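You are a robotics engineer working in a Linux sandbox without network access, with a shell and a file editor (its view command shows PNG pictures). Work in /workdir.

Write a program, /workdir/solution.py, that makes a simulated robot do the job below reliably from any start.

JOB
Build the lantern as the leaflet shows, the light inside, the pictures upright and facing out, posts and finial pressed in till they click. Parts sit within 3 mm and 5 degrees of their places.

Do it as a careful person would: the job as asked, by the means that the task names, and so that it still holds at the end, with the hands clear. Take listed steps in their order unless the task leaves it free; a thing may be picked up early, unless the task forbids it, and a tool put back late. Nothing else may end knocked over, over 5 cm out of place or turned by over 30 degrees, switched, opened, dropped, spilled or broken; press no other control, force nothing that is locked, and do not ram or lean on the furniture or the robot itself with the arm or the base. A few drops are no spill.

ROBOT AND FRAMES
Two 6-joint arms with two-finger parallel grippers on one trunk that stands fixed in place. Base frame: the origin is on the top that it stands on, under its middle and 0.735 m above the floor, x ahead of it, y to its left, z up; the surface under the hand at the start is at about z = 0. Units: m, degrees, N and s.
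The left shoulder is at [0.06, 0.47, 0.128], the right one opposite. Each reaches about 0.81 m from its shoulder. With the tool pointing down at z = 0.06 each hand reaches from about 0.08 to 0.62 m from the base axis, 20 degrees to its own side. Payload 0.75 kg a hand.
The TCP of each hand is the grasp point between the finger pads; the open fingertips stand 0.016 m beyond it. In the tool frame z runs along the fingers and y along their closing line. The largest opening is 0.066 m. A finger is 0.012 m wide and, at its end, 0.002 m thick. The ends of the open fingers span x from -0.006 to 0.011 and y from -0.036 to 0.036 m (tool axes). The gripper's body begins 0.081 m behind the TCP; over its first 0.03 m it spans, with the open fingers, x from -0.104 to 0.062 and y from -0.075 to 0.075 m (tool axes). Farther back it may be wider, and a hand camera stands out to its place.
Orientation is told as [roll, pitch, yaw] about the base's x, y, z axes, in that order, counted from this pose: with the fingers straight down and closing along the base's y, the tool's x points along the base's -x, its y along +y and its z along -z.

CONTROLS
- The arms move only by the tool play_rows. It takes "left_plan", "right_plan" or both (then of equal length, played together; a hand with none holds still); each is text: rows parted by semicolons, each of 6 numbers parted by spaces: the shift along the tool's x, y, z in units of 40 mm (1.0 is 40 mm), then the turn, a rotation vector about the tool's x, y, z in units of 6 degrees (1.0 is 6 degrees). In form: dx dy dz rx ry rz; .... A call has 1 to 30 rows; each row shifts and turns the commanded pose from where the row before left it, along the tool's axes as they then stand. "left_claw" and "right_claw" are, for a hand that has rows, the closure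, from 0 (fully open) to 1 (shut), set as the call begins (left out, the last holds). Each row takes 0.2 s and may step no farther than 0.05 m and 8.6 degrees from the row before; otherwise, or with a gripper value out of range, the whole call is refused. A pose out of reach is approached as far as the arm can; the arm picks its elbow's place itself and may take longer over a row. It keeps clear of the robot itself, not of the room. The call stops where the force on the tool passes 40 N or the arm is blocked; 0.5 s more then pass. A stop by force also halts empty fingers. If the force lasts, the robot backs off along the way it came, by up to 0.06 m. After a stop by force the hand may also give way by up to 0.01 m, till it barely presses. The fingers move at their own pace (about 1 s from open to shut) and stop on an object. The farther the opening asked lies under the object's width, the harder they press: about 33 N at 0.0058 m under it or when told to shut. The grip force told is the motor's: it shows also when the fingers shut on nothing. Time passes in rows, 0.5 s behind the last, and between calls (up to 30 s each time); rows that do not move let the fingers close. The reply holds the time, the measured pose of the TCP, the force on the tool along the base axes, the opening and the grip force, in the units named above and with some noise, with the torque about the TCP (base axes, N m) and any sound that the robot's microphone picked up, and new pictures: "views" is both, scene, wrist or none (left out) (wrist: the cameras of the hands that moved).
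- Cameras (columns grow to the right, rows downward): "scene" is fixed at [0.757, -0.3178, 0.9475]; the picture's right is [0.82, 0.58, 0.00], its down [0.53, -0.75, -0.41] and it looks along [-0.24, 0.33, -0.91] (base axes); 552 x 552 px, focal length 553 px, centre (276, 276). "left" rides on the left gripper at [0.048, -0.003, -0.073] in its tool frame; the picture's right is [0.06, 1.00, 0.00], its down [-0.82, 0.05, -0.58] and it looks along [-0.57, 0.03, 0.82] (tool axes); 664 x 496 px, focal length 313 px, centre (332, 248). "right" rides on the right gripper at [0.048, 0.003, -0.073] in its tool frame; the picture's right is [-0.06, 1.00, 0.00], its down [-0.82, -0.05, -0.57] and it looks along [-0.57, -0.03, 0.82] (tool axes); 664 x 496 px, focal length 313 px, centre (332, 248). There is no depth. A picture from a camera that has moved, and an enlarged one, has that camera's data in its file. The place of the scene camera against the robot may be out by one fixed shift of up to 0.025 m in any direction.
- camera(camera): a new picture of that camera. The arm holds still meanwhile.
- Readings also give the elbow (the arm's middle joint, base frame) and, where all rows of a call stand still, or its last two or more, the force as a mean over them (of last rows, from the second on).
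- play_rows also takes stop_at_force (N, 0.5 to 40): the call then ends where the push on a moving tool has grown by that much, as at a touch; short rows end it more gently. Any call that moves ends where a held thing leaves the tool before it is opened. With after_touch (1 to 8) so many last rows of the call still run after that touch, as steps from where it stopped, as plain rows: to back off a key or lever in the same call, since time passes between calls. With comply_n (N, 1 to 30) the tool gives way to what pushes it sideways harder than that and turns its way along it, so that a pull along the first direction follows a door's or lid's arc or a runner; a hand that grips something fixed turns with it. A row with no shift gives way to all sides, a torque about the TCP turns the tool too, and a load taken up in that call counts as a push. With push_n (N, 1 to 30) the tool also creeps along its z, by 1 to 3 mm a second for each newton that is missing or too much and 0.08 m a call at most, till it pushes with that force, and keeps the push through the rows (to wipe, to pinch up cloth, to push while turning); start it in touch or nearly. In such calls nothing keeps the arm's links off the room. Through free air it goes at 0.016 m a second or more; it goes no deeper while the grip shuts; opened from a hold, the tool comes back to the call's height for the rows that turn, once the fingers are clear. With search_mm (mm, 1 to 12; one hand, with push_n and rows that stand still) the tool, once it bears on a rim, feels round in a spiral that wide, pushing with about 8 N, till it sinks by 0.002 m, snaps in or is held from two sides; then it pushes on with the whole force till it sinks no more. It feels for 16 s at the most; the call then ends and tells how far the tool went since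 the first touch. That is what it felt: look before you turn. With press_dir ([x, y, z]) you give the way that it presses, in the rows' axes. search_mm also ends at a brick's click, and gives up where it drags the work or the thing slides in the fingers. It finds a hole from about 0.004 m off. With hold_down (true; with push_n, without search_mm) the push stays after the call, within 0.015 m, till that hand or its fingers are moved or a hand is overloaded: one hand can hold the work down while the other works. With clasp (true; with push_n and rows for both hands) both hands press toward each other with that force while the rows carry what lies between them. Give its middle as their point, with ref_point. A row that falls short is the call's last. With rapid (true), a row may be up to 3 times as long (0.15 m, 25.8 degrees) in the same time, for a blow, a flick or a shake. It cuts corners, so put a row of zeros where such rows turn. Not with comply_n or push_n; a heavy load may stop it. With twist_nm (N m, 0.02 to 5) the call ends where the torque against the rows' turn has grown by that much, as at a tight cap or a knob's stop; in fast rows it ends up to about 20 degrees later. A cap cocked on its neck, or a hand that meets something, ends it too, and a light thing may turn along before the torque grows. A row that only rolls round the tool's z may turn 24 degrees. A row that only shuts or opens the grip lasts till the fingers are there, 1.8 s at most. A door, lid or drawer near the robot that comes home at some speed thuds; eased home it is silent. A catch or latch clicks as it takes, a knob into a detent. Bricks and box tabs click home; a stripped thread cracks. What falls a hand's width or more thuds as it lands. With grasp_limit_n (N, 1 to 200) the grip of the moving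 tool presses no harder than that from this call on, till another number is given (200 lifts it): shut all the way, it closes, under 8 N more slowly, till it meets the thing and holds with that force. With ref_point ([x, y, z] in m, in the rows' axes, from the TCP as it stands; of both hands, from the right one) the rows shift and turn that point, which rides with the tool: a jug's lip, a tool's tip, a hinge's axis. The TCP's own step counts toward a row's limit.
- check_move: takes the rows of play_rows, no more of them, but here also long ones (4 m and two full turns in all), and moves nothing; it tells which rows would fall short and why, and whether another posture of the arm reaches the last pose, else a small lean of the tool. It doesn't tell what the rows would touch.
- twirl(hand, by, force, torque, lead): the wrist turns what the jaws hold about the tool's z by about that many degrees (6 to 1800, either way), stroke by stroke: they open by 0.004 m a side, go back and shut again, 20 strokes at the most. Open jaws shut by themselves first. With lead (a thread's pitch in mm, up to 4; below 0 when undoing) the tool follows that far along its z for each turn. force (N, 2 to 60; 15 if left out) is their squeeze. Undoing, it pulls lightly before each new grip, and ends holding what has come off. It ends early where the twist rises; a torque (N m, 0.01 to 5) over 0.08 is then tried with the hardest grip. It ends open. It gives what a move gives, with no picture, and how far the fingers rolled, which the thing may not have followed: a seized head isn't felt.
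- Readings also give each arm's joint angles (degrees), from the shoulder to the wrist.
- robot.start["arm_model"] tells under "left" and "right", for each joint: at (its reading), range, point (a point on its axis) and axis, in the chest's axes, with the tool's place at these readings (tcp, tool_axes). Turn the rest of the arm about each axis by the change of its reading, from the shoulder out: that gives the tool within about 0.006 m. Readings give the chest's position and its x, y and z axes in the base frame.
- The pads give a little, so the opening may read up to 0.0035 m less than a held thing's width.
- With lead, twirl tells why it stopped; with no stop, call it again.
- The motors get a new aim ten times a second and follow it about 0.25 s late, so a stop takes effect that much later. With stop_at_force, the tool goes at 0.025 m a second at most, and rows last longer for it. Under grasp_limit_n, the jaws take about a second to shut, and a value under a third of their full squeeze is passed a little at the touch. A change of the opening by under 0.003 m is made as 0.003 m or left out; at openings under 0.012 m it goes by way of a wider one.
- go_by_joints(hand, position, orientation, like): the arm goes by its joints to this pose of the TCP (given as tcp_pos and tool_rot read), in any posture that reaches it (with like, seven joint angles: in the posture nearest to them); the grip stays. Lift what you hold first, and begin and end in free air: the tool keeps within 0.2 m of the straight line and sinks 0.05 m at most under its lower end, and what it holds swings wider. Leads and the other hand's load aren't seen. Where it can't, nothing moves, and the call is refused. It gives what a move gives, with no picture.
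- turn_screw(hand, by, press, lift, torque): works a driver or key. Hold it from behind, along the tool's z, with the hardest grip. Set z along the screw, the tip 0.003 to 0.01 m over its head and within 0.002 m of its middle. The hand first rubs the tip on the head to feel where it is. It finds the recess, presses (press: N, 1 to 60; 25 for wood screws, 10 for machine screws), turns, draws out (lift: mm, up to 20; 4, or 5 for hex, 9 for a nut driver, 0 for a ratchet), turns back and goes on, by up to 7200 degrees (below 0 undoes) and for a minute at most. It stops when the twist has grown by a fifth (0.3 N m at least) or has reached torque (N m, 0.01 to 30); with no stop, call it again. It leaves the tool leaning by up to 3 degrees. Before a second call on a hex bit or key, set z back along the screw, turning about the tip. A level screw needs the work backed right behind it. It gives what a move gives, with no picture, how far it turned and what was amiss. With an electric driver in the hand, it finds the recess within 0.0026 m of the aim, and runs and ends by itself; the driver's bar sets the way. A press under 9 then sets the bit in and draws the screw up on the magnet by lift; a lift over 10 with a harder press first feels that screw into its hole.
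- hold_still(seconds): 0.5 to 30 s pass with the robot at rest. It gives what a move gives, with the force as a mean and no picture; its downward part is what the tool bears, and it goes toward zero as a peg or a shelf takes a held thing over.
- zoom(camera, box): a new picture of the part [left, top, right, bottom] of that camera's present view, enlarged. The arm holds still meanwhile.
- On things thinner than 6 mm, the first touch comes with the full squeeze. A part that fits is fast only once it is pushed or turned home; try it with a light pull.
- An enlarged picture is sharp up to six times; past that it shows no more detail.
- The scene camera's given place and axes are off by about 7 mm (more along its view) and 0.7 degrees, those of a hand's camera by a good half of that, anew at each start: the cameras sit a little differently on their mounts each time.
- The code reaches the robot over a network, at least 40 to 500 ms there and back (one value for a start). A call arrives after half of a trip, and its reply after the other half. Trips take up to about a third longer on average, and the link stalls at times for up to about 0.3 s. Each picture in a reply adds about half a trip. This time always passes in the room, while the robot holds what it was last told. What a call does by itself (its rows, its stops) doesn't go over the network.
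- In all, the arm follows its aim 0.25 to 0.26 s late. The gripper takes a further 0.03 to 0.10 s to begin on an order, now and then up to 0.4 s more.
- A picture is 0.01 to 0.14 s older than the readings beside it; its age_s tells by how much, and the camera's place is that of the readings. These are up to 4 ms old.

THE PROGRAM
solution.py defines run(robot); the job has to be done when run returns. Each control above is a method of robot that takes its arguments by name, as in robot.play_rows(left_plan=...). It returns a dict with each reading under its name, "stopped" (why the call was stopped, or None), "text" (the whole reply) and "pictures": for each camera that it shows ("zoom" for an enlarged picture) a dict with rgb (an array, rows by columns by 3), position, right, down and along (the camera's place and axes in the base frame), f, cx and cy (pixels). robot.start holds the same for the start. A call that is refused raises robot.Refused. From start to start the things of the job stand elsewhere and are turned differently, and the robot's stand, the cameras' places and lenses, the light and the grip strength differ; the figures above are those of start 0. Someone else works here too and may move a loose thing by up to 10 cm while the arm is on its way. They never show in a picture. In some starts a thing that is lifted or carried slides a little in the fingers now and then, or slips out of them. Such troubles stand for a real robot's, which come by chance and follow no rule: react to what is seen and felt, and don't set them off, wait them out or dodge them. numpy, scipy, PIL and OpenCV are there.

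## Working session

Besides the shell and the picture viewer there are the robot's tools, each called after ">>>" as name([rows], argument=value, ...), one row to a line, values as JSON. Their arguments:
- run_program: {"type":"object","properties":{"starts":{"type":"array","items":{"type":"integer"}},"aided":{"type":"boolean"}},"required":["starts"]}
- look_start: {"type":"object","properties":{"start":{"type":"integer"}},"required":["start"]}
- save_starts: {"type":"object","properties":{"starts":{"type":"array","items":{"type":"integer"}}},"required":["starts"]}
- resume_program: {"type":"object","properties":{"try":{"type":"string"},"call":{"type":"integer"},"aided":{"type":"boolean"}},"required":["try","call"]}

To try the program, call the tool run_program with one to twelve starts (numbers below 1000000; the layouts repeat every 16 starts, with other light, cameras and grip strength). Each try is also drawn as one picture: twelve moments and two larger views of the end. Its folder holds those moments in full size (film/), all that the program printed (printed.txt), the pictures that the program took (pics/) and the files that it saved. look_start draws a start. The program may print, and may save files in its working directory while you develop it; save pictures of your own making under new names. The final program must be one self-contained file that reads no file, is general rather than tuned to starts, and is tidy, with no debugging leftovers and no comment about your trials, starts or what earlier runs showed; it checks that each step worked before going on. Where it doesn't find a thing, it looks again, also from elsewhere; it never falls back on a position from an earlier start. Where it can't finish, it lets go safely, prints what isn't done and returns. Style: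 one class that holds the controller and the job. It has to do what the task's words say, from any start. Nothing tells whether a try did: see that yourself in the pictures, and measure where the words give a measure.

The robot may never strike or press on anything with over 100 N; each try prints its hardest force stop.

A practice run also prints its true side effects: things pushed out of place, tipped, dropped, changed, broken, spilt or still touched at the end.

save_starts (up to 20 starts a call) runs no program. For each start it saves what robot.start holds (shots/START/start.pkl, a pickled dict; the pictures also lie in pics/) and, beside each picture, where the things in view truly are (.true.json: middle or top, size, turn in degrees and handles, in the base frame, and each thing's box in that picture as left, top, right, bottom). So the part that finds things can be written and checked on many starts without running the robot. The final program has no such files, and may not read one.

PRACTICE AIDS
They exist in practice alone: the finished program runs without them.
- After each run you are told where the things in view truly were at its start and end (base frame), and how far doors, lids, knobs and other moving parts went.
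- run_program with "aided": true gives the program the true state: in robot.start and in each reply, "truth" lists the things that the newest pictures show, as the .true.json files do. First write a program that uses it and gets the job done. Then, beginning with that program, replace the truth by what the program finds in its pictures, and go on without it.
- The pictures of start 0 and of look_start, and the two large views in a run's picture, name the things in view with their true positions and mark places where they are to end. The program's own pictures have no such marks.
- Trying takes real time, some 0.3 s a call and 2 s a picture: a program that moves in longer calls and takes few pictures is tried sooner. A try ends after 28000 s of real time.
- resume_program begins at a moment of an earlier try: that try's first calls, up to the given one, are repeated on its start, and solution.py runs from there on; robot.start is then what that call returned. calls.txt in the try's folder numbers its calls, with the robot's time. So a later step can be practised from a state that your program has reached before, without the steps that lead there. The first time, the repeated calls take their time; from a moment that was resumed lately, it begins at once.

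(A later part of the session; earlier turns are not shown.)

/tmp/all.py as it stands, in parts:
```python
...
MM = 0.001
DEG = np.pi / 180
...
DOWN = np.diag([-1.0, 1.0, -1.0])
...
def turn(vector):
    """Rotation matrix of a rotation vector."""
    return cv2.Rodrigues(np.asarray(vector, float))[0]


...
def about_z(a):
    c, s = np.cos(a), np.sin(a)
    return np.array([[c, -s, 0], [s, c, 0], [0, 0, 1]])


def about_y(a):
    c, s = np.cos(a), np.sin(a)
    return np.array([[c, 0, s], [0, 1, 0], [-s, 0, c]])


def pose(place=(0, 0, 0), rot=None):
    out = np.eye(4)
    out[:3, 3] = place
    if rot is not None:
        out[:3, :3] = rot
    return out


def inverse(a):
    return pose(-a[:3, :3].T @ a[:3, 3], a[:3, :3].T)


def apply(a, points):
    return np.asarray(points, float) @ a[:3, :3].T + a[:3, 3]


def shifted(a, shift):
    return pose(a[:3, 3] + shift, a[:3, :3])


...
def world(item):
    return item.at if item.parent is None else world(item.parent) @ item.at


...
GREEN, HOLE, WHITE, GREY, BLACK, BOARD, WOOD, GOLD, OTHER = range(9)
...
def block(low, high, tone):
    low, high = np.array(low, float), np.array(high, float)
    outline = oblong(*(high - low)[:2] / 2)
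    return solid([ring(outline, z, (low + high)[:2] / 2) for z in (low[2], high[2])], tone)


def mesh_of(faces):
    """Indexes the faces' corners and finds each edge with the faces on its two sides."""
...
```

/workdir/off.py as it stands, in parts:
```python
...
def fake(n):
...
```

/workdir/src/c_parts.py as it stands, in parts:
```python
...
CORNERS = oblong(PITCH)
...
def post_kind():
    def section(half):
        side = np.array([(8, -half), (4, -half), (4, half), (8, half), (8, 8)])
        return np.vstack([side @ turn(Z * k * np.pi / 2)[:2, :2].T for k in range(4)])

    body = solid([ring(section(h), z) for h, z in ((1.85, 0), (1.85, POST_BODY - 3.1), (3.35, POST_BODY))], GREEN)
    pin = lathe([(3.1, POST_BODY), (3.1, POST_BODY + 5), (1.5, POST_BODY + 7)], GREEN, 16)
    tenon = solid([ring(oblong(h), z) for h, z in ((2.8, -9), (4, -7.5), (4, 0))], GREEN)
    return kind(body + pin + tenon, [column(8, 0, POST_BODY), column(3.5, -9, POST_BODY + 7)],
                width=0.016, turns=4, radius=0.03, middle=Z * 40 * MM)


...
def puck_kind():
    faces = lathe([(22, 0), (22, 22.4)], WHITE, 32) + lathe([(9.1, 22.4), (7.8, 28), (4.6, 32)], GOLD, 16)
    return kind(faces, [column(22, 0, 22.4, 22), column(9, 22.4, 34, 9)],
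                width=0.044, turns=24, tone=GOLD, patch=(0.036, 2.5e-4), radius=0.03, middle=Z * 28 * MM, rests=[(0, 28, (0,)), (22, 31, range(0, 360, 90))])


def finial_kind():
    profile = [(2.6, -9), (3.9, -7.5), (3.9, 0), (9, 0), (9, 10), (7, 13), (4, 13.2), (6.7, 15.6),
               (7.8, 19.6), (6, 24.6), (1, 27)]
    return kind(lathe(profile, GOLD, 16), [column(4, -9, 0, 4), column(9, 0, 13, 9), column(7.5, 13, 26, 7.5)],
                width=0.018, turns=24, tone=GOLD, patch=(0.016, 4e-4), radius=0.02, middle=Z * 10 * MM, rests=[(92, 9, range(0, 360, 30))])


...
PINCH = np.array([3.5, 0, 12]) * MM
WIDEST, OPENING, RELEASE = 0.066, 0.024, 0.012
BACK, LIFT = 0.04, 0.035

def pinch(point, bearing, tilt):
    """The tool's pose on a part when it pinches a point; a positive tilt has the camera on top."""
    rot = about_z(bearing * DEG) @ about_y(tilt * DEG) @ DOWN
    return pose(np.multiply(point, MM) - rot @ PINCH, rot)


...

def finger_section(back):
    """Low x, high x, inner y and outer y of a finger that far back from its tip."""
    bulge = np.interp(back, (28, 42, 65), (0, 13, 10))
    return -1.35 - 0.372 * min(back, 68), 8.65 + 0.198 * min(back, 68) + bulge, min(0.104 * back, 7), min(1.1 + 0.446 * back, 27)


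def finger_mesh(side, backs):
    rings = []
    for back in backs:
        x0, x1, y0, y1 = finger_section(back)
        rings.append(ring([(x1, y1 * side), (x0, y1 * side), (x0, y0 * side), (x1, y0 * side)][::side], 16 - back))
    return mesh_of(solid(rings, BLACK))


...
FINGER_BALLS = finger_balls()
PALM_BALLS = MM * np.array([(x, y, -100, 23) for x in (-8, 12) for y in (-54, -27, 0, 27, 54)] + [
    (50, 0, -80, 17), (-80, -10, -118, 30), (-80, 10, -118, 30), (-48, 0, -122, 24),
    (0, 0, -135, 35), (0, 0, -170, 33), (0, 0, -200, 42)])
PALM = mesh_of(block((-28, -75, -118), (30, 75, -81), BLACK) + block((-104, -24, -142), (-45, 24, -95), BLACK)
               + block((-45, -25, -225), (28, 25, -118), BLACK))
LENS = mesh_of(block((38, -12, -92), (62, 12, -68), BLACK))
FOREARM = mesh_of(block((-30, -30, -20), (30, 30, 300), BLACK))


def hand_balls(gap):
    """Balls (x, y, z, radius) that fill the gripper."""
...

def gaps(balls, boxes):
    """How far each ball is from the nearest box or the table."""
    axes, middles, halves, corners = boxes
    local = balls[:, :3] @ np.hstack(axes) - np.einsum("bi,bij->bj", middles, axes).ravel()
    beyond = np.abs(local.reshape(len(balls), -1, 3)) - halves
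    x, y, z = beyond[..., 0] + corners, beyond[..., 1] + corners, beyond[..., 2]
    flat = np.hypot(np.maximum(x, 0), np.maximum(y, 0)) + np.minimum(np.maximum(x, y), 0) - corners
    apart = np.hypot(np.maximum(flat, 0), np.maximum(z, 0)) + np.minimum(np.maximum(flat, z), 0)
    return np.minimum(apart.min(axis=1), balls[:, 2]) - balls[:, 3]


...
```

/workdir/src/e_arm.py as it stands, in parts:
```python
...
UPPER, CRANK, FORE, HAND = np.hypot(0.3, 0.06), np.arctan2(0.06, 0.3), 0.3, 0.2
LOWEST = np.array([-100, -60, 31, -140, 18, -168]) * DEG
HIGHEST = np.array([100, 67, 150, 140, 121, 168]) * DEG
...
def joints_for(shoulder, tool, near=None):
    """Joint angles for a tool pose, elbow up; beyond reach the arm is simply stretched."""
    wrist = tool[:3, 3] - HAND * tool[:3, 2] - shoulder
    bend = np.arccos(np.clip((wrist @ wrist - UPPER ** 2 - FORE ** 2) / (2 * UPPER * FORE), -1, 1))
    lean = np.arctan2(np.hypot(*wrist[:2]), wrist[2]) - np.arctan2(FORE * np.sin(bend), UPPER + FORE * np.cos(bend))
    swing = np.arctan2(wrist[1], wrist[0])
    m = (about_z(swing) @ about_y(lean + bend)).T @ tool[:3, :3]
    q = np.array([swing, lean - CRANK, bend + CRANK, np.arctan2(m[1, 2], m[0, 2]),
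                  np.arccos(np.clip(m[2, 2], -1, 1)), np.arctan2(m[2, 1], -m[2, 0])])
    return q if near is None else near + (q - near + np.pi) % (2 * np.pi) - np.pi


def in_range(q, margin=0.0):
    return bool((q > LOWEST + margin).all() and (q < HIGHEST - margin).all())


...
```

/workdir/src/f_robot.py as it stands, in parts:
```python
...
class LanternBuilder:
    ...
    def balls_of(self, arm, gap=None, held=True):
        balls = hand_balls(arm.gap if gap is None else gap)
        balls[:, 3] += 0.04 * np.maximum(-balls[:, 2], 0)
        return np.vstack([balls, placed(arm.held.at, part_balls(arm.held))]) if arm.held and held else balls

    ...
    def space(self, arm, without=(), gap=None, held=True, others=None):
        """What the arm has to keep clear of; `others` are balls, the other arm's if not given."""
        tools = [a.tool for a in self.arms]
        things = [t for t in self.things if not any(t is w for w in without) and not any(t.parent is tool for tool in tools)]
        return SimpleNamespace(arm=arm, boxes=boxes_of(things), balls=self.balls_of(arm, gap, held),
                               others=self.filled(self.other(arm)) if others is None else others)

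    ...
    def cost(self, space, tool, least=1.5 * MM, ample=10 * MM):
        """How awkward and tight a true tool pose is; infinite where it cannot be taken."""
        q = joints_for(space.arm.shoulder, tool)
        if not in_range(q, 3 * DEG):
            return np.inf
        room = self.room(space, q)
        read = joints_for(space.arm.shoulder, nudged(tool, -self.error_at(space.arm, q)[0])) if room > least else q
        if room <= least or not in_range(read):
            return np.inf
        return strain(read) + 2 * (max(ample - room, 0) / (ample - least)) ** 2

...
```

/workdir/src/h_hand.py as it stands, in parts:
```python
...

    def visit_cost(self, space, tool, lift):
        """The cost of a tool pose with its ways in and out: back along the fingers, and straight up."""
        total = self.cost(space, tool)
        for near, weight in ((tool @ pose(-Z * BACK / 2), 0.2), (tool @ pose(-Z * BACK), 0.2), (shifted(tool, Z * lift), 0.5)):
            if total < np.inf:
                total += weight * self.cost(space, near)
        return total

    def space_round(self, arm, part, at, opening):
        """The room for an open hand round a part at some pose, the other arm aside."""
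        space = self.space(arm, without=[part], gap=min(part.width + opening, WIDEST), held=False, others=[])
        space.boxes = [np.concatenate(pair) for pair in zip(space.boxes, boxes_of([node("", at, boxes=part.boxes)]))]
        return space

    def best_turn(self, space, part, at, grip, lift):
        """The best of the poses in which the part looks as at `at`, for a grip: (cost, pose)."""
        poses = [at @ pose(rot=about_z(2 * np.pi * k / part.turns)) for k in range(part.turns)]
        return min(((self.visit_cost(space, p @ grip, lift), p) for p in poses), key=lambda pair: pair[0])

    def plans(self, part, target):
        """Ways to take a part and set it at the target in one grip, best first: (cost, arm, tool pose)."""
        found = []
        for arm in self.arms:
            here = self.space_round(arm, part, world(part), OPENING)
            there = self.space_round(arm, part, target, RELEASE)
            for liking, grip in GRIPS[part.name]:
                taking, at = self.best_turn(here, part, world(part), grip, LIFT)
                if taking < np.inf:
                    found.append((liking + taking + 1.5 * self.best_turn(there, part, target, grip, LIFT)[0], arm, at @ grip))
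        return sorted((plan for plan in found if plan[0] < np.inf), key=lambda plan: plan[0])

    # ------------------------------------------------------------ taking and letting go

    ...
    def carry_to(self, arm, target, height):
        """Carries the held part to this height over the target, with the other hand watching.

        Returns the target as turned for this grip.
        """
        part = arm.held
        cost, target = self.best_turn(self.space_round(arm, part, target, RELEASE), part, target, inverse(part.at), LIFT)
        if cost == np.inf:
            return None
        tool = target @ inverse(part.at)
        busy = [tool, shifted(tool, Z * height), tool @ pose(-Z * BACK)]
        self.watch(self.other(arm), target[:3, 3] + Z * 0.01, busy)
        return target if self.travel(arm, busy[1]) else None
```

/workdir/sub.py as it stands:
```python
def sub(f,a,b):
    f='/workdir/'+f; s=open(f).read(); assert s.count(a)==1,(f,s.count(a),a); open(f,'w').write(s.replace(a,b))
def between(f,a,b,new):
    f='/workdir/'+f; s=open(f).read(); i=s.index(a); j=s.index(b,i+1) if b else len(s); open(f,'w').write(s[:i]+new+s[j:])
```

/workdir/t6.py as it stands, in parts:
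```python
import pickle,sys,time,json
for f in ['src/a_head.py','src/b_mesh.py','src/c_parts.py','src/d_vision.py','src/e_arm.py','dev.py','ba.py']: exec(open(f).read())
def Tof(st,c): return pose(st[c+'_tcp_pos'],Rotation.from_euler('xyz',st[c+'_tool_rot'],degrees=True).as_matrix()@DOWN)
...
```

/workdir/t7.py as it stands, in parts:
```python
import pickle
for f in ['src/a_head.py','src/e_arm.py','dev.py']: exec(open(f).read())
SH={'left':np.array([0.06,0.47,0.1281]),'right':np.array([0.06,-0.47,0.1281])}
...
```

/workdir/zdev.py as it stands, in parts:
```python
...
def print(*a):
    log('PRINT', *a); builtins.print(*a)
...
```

View /workdir/v/a.png

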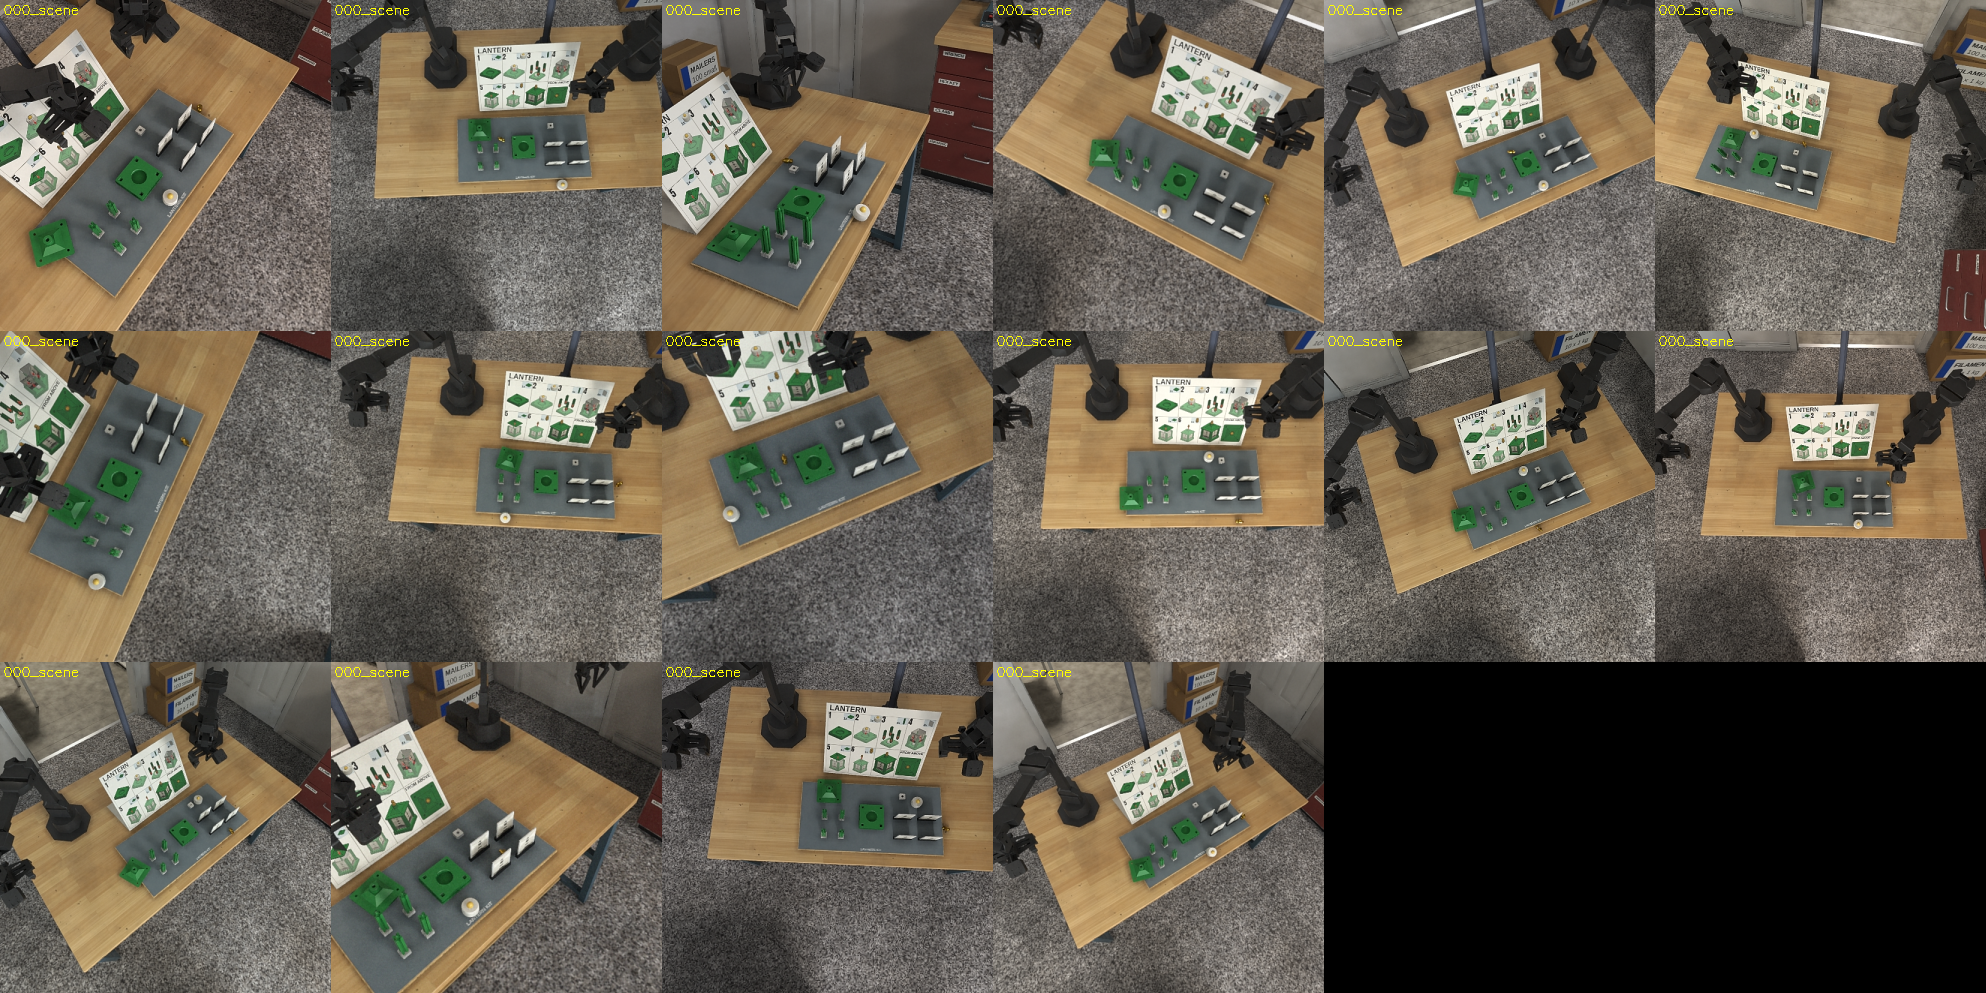

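```bash
cd /workdir && sed -i 's/L\[-7:\]/L[-12:]/' t10.py && rm v/a.png && python3 t10.py
```

```text
0.8954022689656611
0.951757446886457
1.0
```

View /workdir/v/a.png

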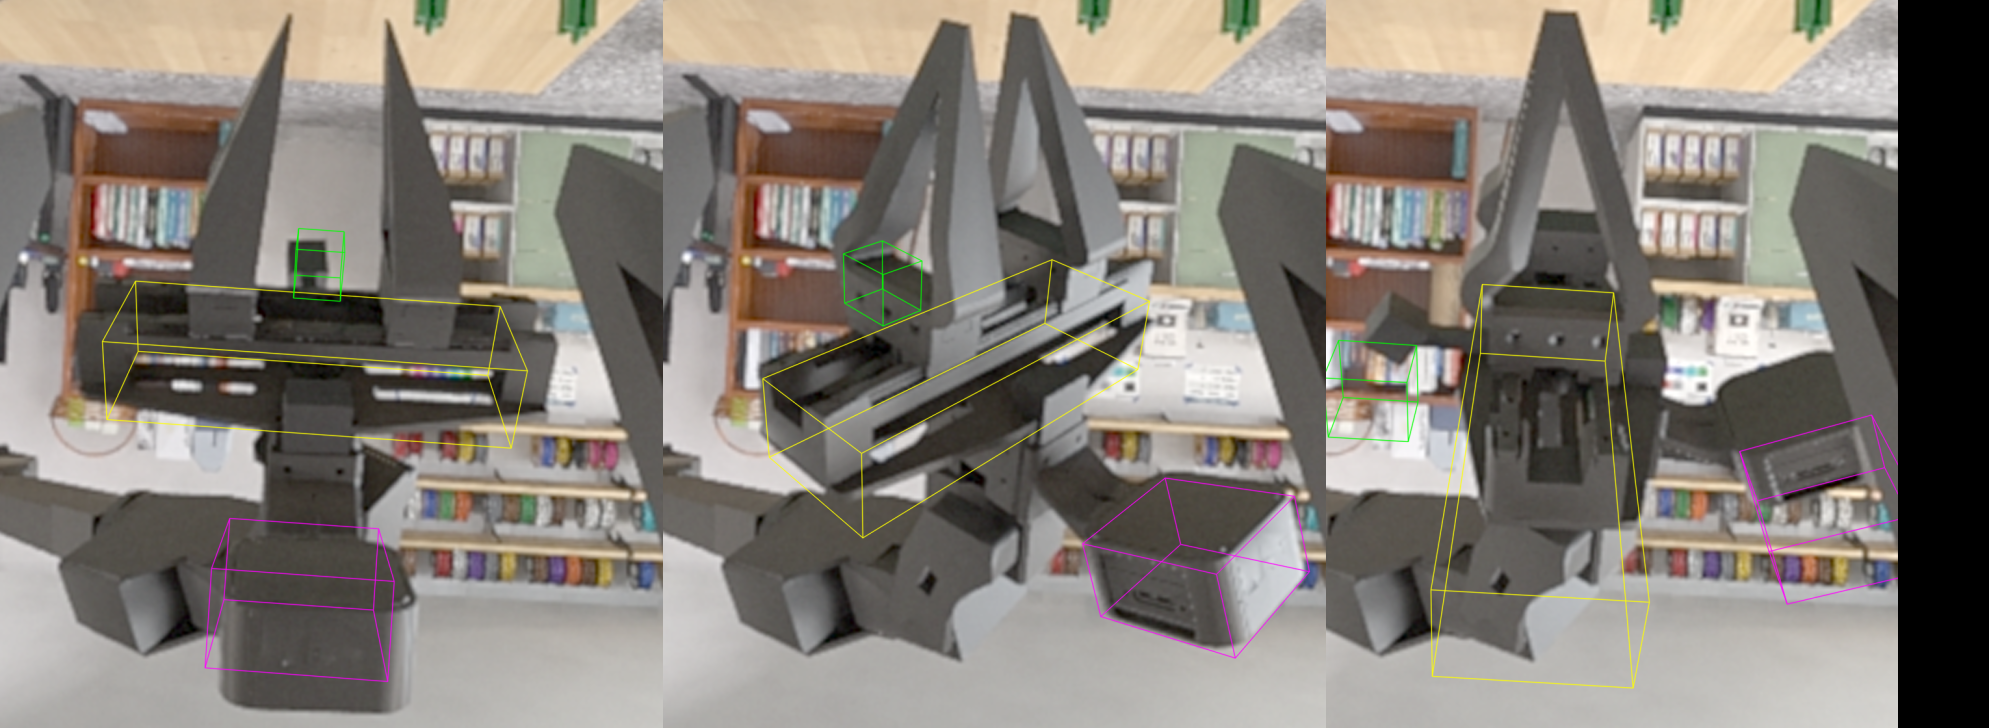

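```bash
cd /workdir && python3 - <<'E'
from sub import *
f='src/c_parts.py'
between(f,'PALM_BALLS =','FOREARM =','''PALM_BALLS = MM * np.array(
    [(x, y, -92, 13) for x in (-10, 10) for y in np.linspace(-54, 54, 7)]
    + [(x, y, z, 7) for x in (-16, 0, 16) for y in (-69, 69) for z in (-87, -98)]
    + [(x, y, z, 16) for x, z in ((-96, -111), (-78, -119)) for y in (-9, 9)]
    + [(51, 0, -79, 13), (34, 0, -88, 10), (-55, 0, -122, 16), (-32, 0, -122, 20),
       (0, 0, -125, 30), (0, 0, -160, 31), (0, 0, -200, 38)])
PALM = mesh_of(block((-23, -75, -104), (23, 75, -81), BLACK) + block((-110, -22, -134), (-45, 22, -96), BLACK)
               + block((-45, -25, -225), (28, 25, -104), BLACK))
LENS = mesh_of(block((30, -9, -90), (62, 9, -69), BLACK))
''')
between(f,'    bulge = np','def finger_mesh','''    x0, x1 = -1.35 - 0.372 * min(back, 68), 8.65 + 0.198 * min(back, 68) + np.interp(back, (28, 42, 70), (0, 8, 3))
    return x0, x1, min(0.104 * back, 7), min(1.1 + 0.446 * back, 26)


''')
between(f,'def pinch(','def finger_section','''def pinch(point, bearing, tilt, roll=0):
    """The tool's pose on a part when it pinches a point; a positive tilt has the camera on top."""
    rot = about_z(bearing * DEG) @ turn(X * roll * DEG) @ about_y(tilt * DEG) @ DOWN
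    return pose(np.multiply(point, MM) - rot @ PINCH, rot)


def leaning(tilt):
    return (tilt / 50) ** 2 + np.clip(-tilt / 30, 0, 1)


# (dislike, tool pose on the part)
GRIPS = dict(
    puck=[(leaning(tilt) + abs(roll) / 4, pinch((0, 0, 19), 0, tilt, roll))
          for tilt in range(-65, 66, 5) for roll in (0, -12, 12)],
    post=[(leaning(tilt), pinch((0, 0, 66), 0, tilt)) for tilt in range(-120, 121, 10)],
    roof=[(leaning(tilt), pinch((0, 0, 31), bearing, tilt)) for tilt in range(-50, 51, 10) for bearing in range(0, 90, 15)],
    finial=[(leaning(tilt) / 2, pinch((0, 0, 6), 0, tilt)) for tilt in range(-140, 141, 10)])


''')
sub(f,"width=0.044, turns=24","width=0.044, turns=48")
sub(f,"width=0.018, turns=24","width=0.018, turns=48")
sub('src/f_robot.py',"0.04 * np.maximum(-balls[:, 2], 0)","0.02 * np.maximum(-balls[:, 2], 0)")
sub('src/f_robot.py','''        q = joints_for(space.arm.shoulder, tool)
        if not in_range(q, 3 * DEG):
            return np.inf
''','''        wrist = tool[:3, 3] - HAND * tool[:3, 2]
        if wrist[2] < 0.05 or np.linalg.norm(wrist - space.arm.shoulder) > UPPER + FORE - 0.003:
            return np.inf
        q = joints_for(space.arm.shoulder, tool)
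        if not in_range(q):
            return np.inf
''')
sub('src/e_arm.py',"[-100, -60, 31,","[-100, -60, 27,")
between('src/h_hand.py','    def plans(','    # ------------------------------------------------------------ taking','''    def grips_at(self, part, at, opening, grips=None):
        """The grips in which the part can be held at a pose, best first."""
        spaces = {arm.name: self.space_round(arm, part, at, opening) for arm in self.arms}
        found = []
        for arm, dislike, grip in grips or [(arm, *grip) for arm in self.arms for grip in GRIPS[part.name]]:
            cost, turned = self.best_turn(spaces[arm.name], part, at, grip)
            if cost < np.inf:
                found.append(SimpleNamespace(cost=cost + dislike, arm=arm, grip=grip, tool=turned @ grip))
        return sorted(found, key=lambda hold: hold.cost)

    def through(self, part, at, opening, holds):
        """Those of the holds that also suit another pose of the part, the costs added."""
        return self.grips_at(part, at, opening, [(h.arm, h.cost, h.grip) for h in holds]) if holds else []

    def stages(self, part):
        """Poses on free patches of the board, in which the part could be laid down to be gripped anew."""
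        boxes, (tilt, height, _) = self.space(self.arms[0], without=[part, self.board]).boxes, part.rests[0]
        spots = apply(self.board.at, [(x, y, height * MM) for x in np.arange(-0.11, 0.12, 0.03) for y in np.arange(-0.26, 0.27, 0.03)])
        room = gaps(np.c_[spots + Z * 0.0, np.zeros(len(spots))], boxes, table=False)
        rating = np.minimum(room - part.radius, 0.035) * 10 - np.min([np.linalg.norm(spots - arm.shoulder, axis=1) for arm in self.arms], axis=0)
        chosen = []
        for spot in spots[np.argsort(-rating)][room[np.argsort(-rating)] > part.radius + 0.012]:
            if all(np.linalg.norm(spot - other) > 0.08 for other in chosen):
                chosen.append(spot)
        return [pose(spot, about_z(yaw * DEG) @ about_y(tilt * DEG)) @ pose(-part.middle)
                for spot in chosen[:8] for yaw in range(0, 360 if tilt else 1, 30)]

    def plan(self, part, target):
        """How to take a part, and where to lay it down first (or None) if that grip cannot bring it to the target."""
        endings = self.grips_at(part, target, RELEASE)
        direct = self.through(part, world(part), OPENING, endings)
        if direct and direct[0].cost < 7:
            return direct[0], None
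        ways = [(direct[0].cost, direct[0], None)] if direct else []
        takings = self.grips_at(part, world(part), OPENING)[:6]
        for stage in self.stages(part) if takings else []:
            laid = self.through(part, stage, RELEASE, takings)
            onward = self.through(part, stage, OPENING, endings[:10]) if laid else []
            if onward:
                first = next(h for h in takings if h.grip is laid[0].grip and h.arm is laid[0].arm)
                ways.append((laid[0].cost + onward[0].cost + 2, first, stage))
        return min(ways, key=lambda way: way[0])[1:] if ways else (None, None)

''')
sub('src/h_hand.py',"def best_turn(self, space, part, at, grip, lift):","def best_turn(self, space, part, at, grip):")
sub('src/h_hand.py',"self.visit_cost(space, p @ grip, lift)","self.visit_cost(space, p @ grip)")
sub('src/h_hand.py',"def visit_cost(self, space, tool, lift):","def visit_cost(self, space, tool):")
sub('src/h_hand.py',"shifted(tool, Z * lift), 0.5","shifted(tool, Z * LIFT), 0.5")
sub('src/h_hand.py',"inverse(part.at), LIFT)","inverse(part.at))")
sub(f,"def gaps(balls, boxes):","def gaps(balls, boxes, table=True):")
sub(f,"np.minimum(apart.min(axis=1), balls[:, 2]) -","np.minimum(apart.min(axis=1), balls[:, 2] if table else np.inf) -")
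sub(f,"width=0.016, turns=4,","width=0.016, turns=4, rests=[(90, 8, range(0, 360, 30))],")
E
cat > t8.py <<'E'
exec(open('off.py').read())
def built(self):
    for p,c in zip(self.posts,CORNERS): p.at=self.base.at@pose(np.r_[c,0]*MM)
    for k,p in enumerate(self.panels): p.at=self.base.at@pose(rot=about_z(k*90*DEG))@pose(X*.038)
    self.puck.at=world(self.base)@pose(-Z*.01); self.roof.at=world(self.base)@pose(Z*.08)
def show(part,target):
    t=time.time(); h,st=self.plan(part,target)
    print(part.name,*(['NONE'] if h is None else ['%.1f'%h.cost,h.arm.name[0],round(np.arccos(-h.tool[2,2])/DEG*np.sign(h.tool[2,0])),'roll',round(h.grip[2,1],1),'direct' if st is None else st[:3,3]]),'%.1fs'%(time.time()-t),end=' | ')
if __name__=='__main__':
  for n in range(16):
    self=fake(n); print(n,end=' ')
    show(self.puck,world(self.base)@pose(-Z*.008)); built(self); show(self.finial,world(self.base)@pose(Z*.1173)); print()
E
python3 t8.py
```

```text
0 puck 1.1 r 30 roll 0.0 direct 2.2s | finial NONE 1.6s | 
1 puck NONE 2.8s | finial 5.6 r -10 roll 0.0 direct 1.6s | 
2 puck 5.3 r -48 roll 0.0 direct 2.4s | finial 3.4 l -40 roll 0.0 direct 1.6s | 
3 puck 1.2 r 35 roll 0.0 direct 2.8s | finial 2.1 l -42 roll 0.0 direct 1.7s | 
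4 puck 2.7 r 40 roll 0.0 direct 2.4s | finial 4.5 r 20 roll 0.0 [ 0.45 -0.27  0.02] 5.7s | 
5 puck 0.5 r 5 roll 0.0 direct 5.0s | finial 3.9 l -21 roll 0.0 direct 1.7s | 
6 puck 1.0 r 30 roll 0.0 direct 3.2s | finial 3.5 l -20 roll 0.0 direct 1.4s | 
7 puck 1.3 r 25 roll 0.0 direct 2.6s | finial 3.9 l -20 roll 0.0 direct 1.5s | 
8 puck 0.5 r 10 roll 0.0 direct 4.7s | finial NONE 1.7s | 
9 puck 0.5 r 10 roll 0.0 direct 4.0s | finial NONE 1.5s | 
10 puck 0.5 r 10 roll 0.0 direct 4.3s | finial NONE 1.5s | 
11 puck 5.9 l -25 roll 0.0 direct 2.1s | finial 3.1 l -50 roll 0.0 direct 1.6s | 
12 puck 1.4 l 35 roll 0.0 direct 3.1s | finial 4.2 l 30 roll 0.0 [0.36 0.19 0.02] 3.9s | 
13 puck 1.0 r 30 roll 0.0 direct 2.5s | finial 6.8 l 8 roll 0.0 direct 1.4s | 
14 puck 1.4 l 35 roll 0.0 direct 3.0s | finial 7.9 l 18 roll 0.0 direct 4.9s | 
15 puck 4.4 r -48 roll 0.0 [ 0.36 -0.33  0.01] 4.3s | finial 5.1 l 0 roll 0.0 direct 1.5s | 
```

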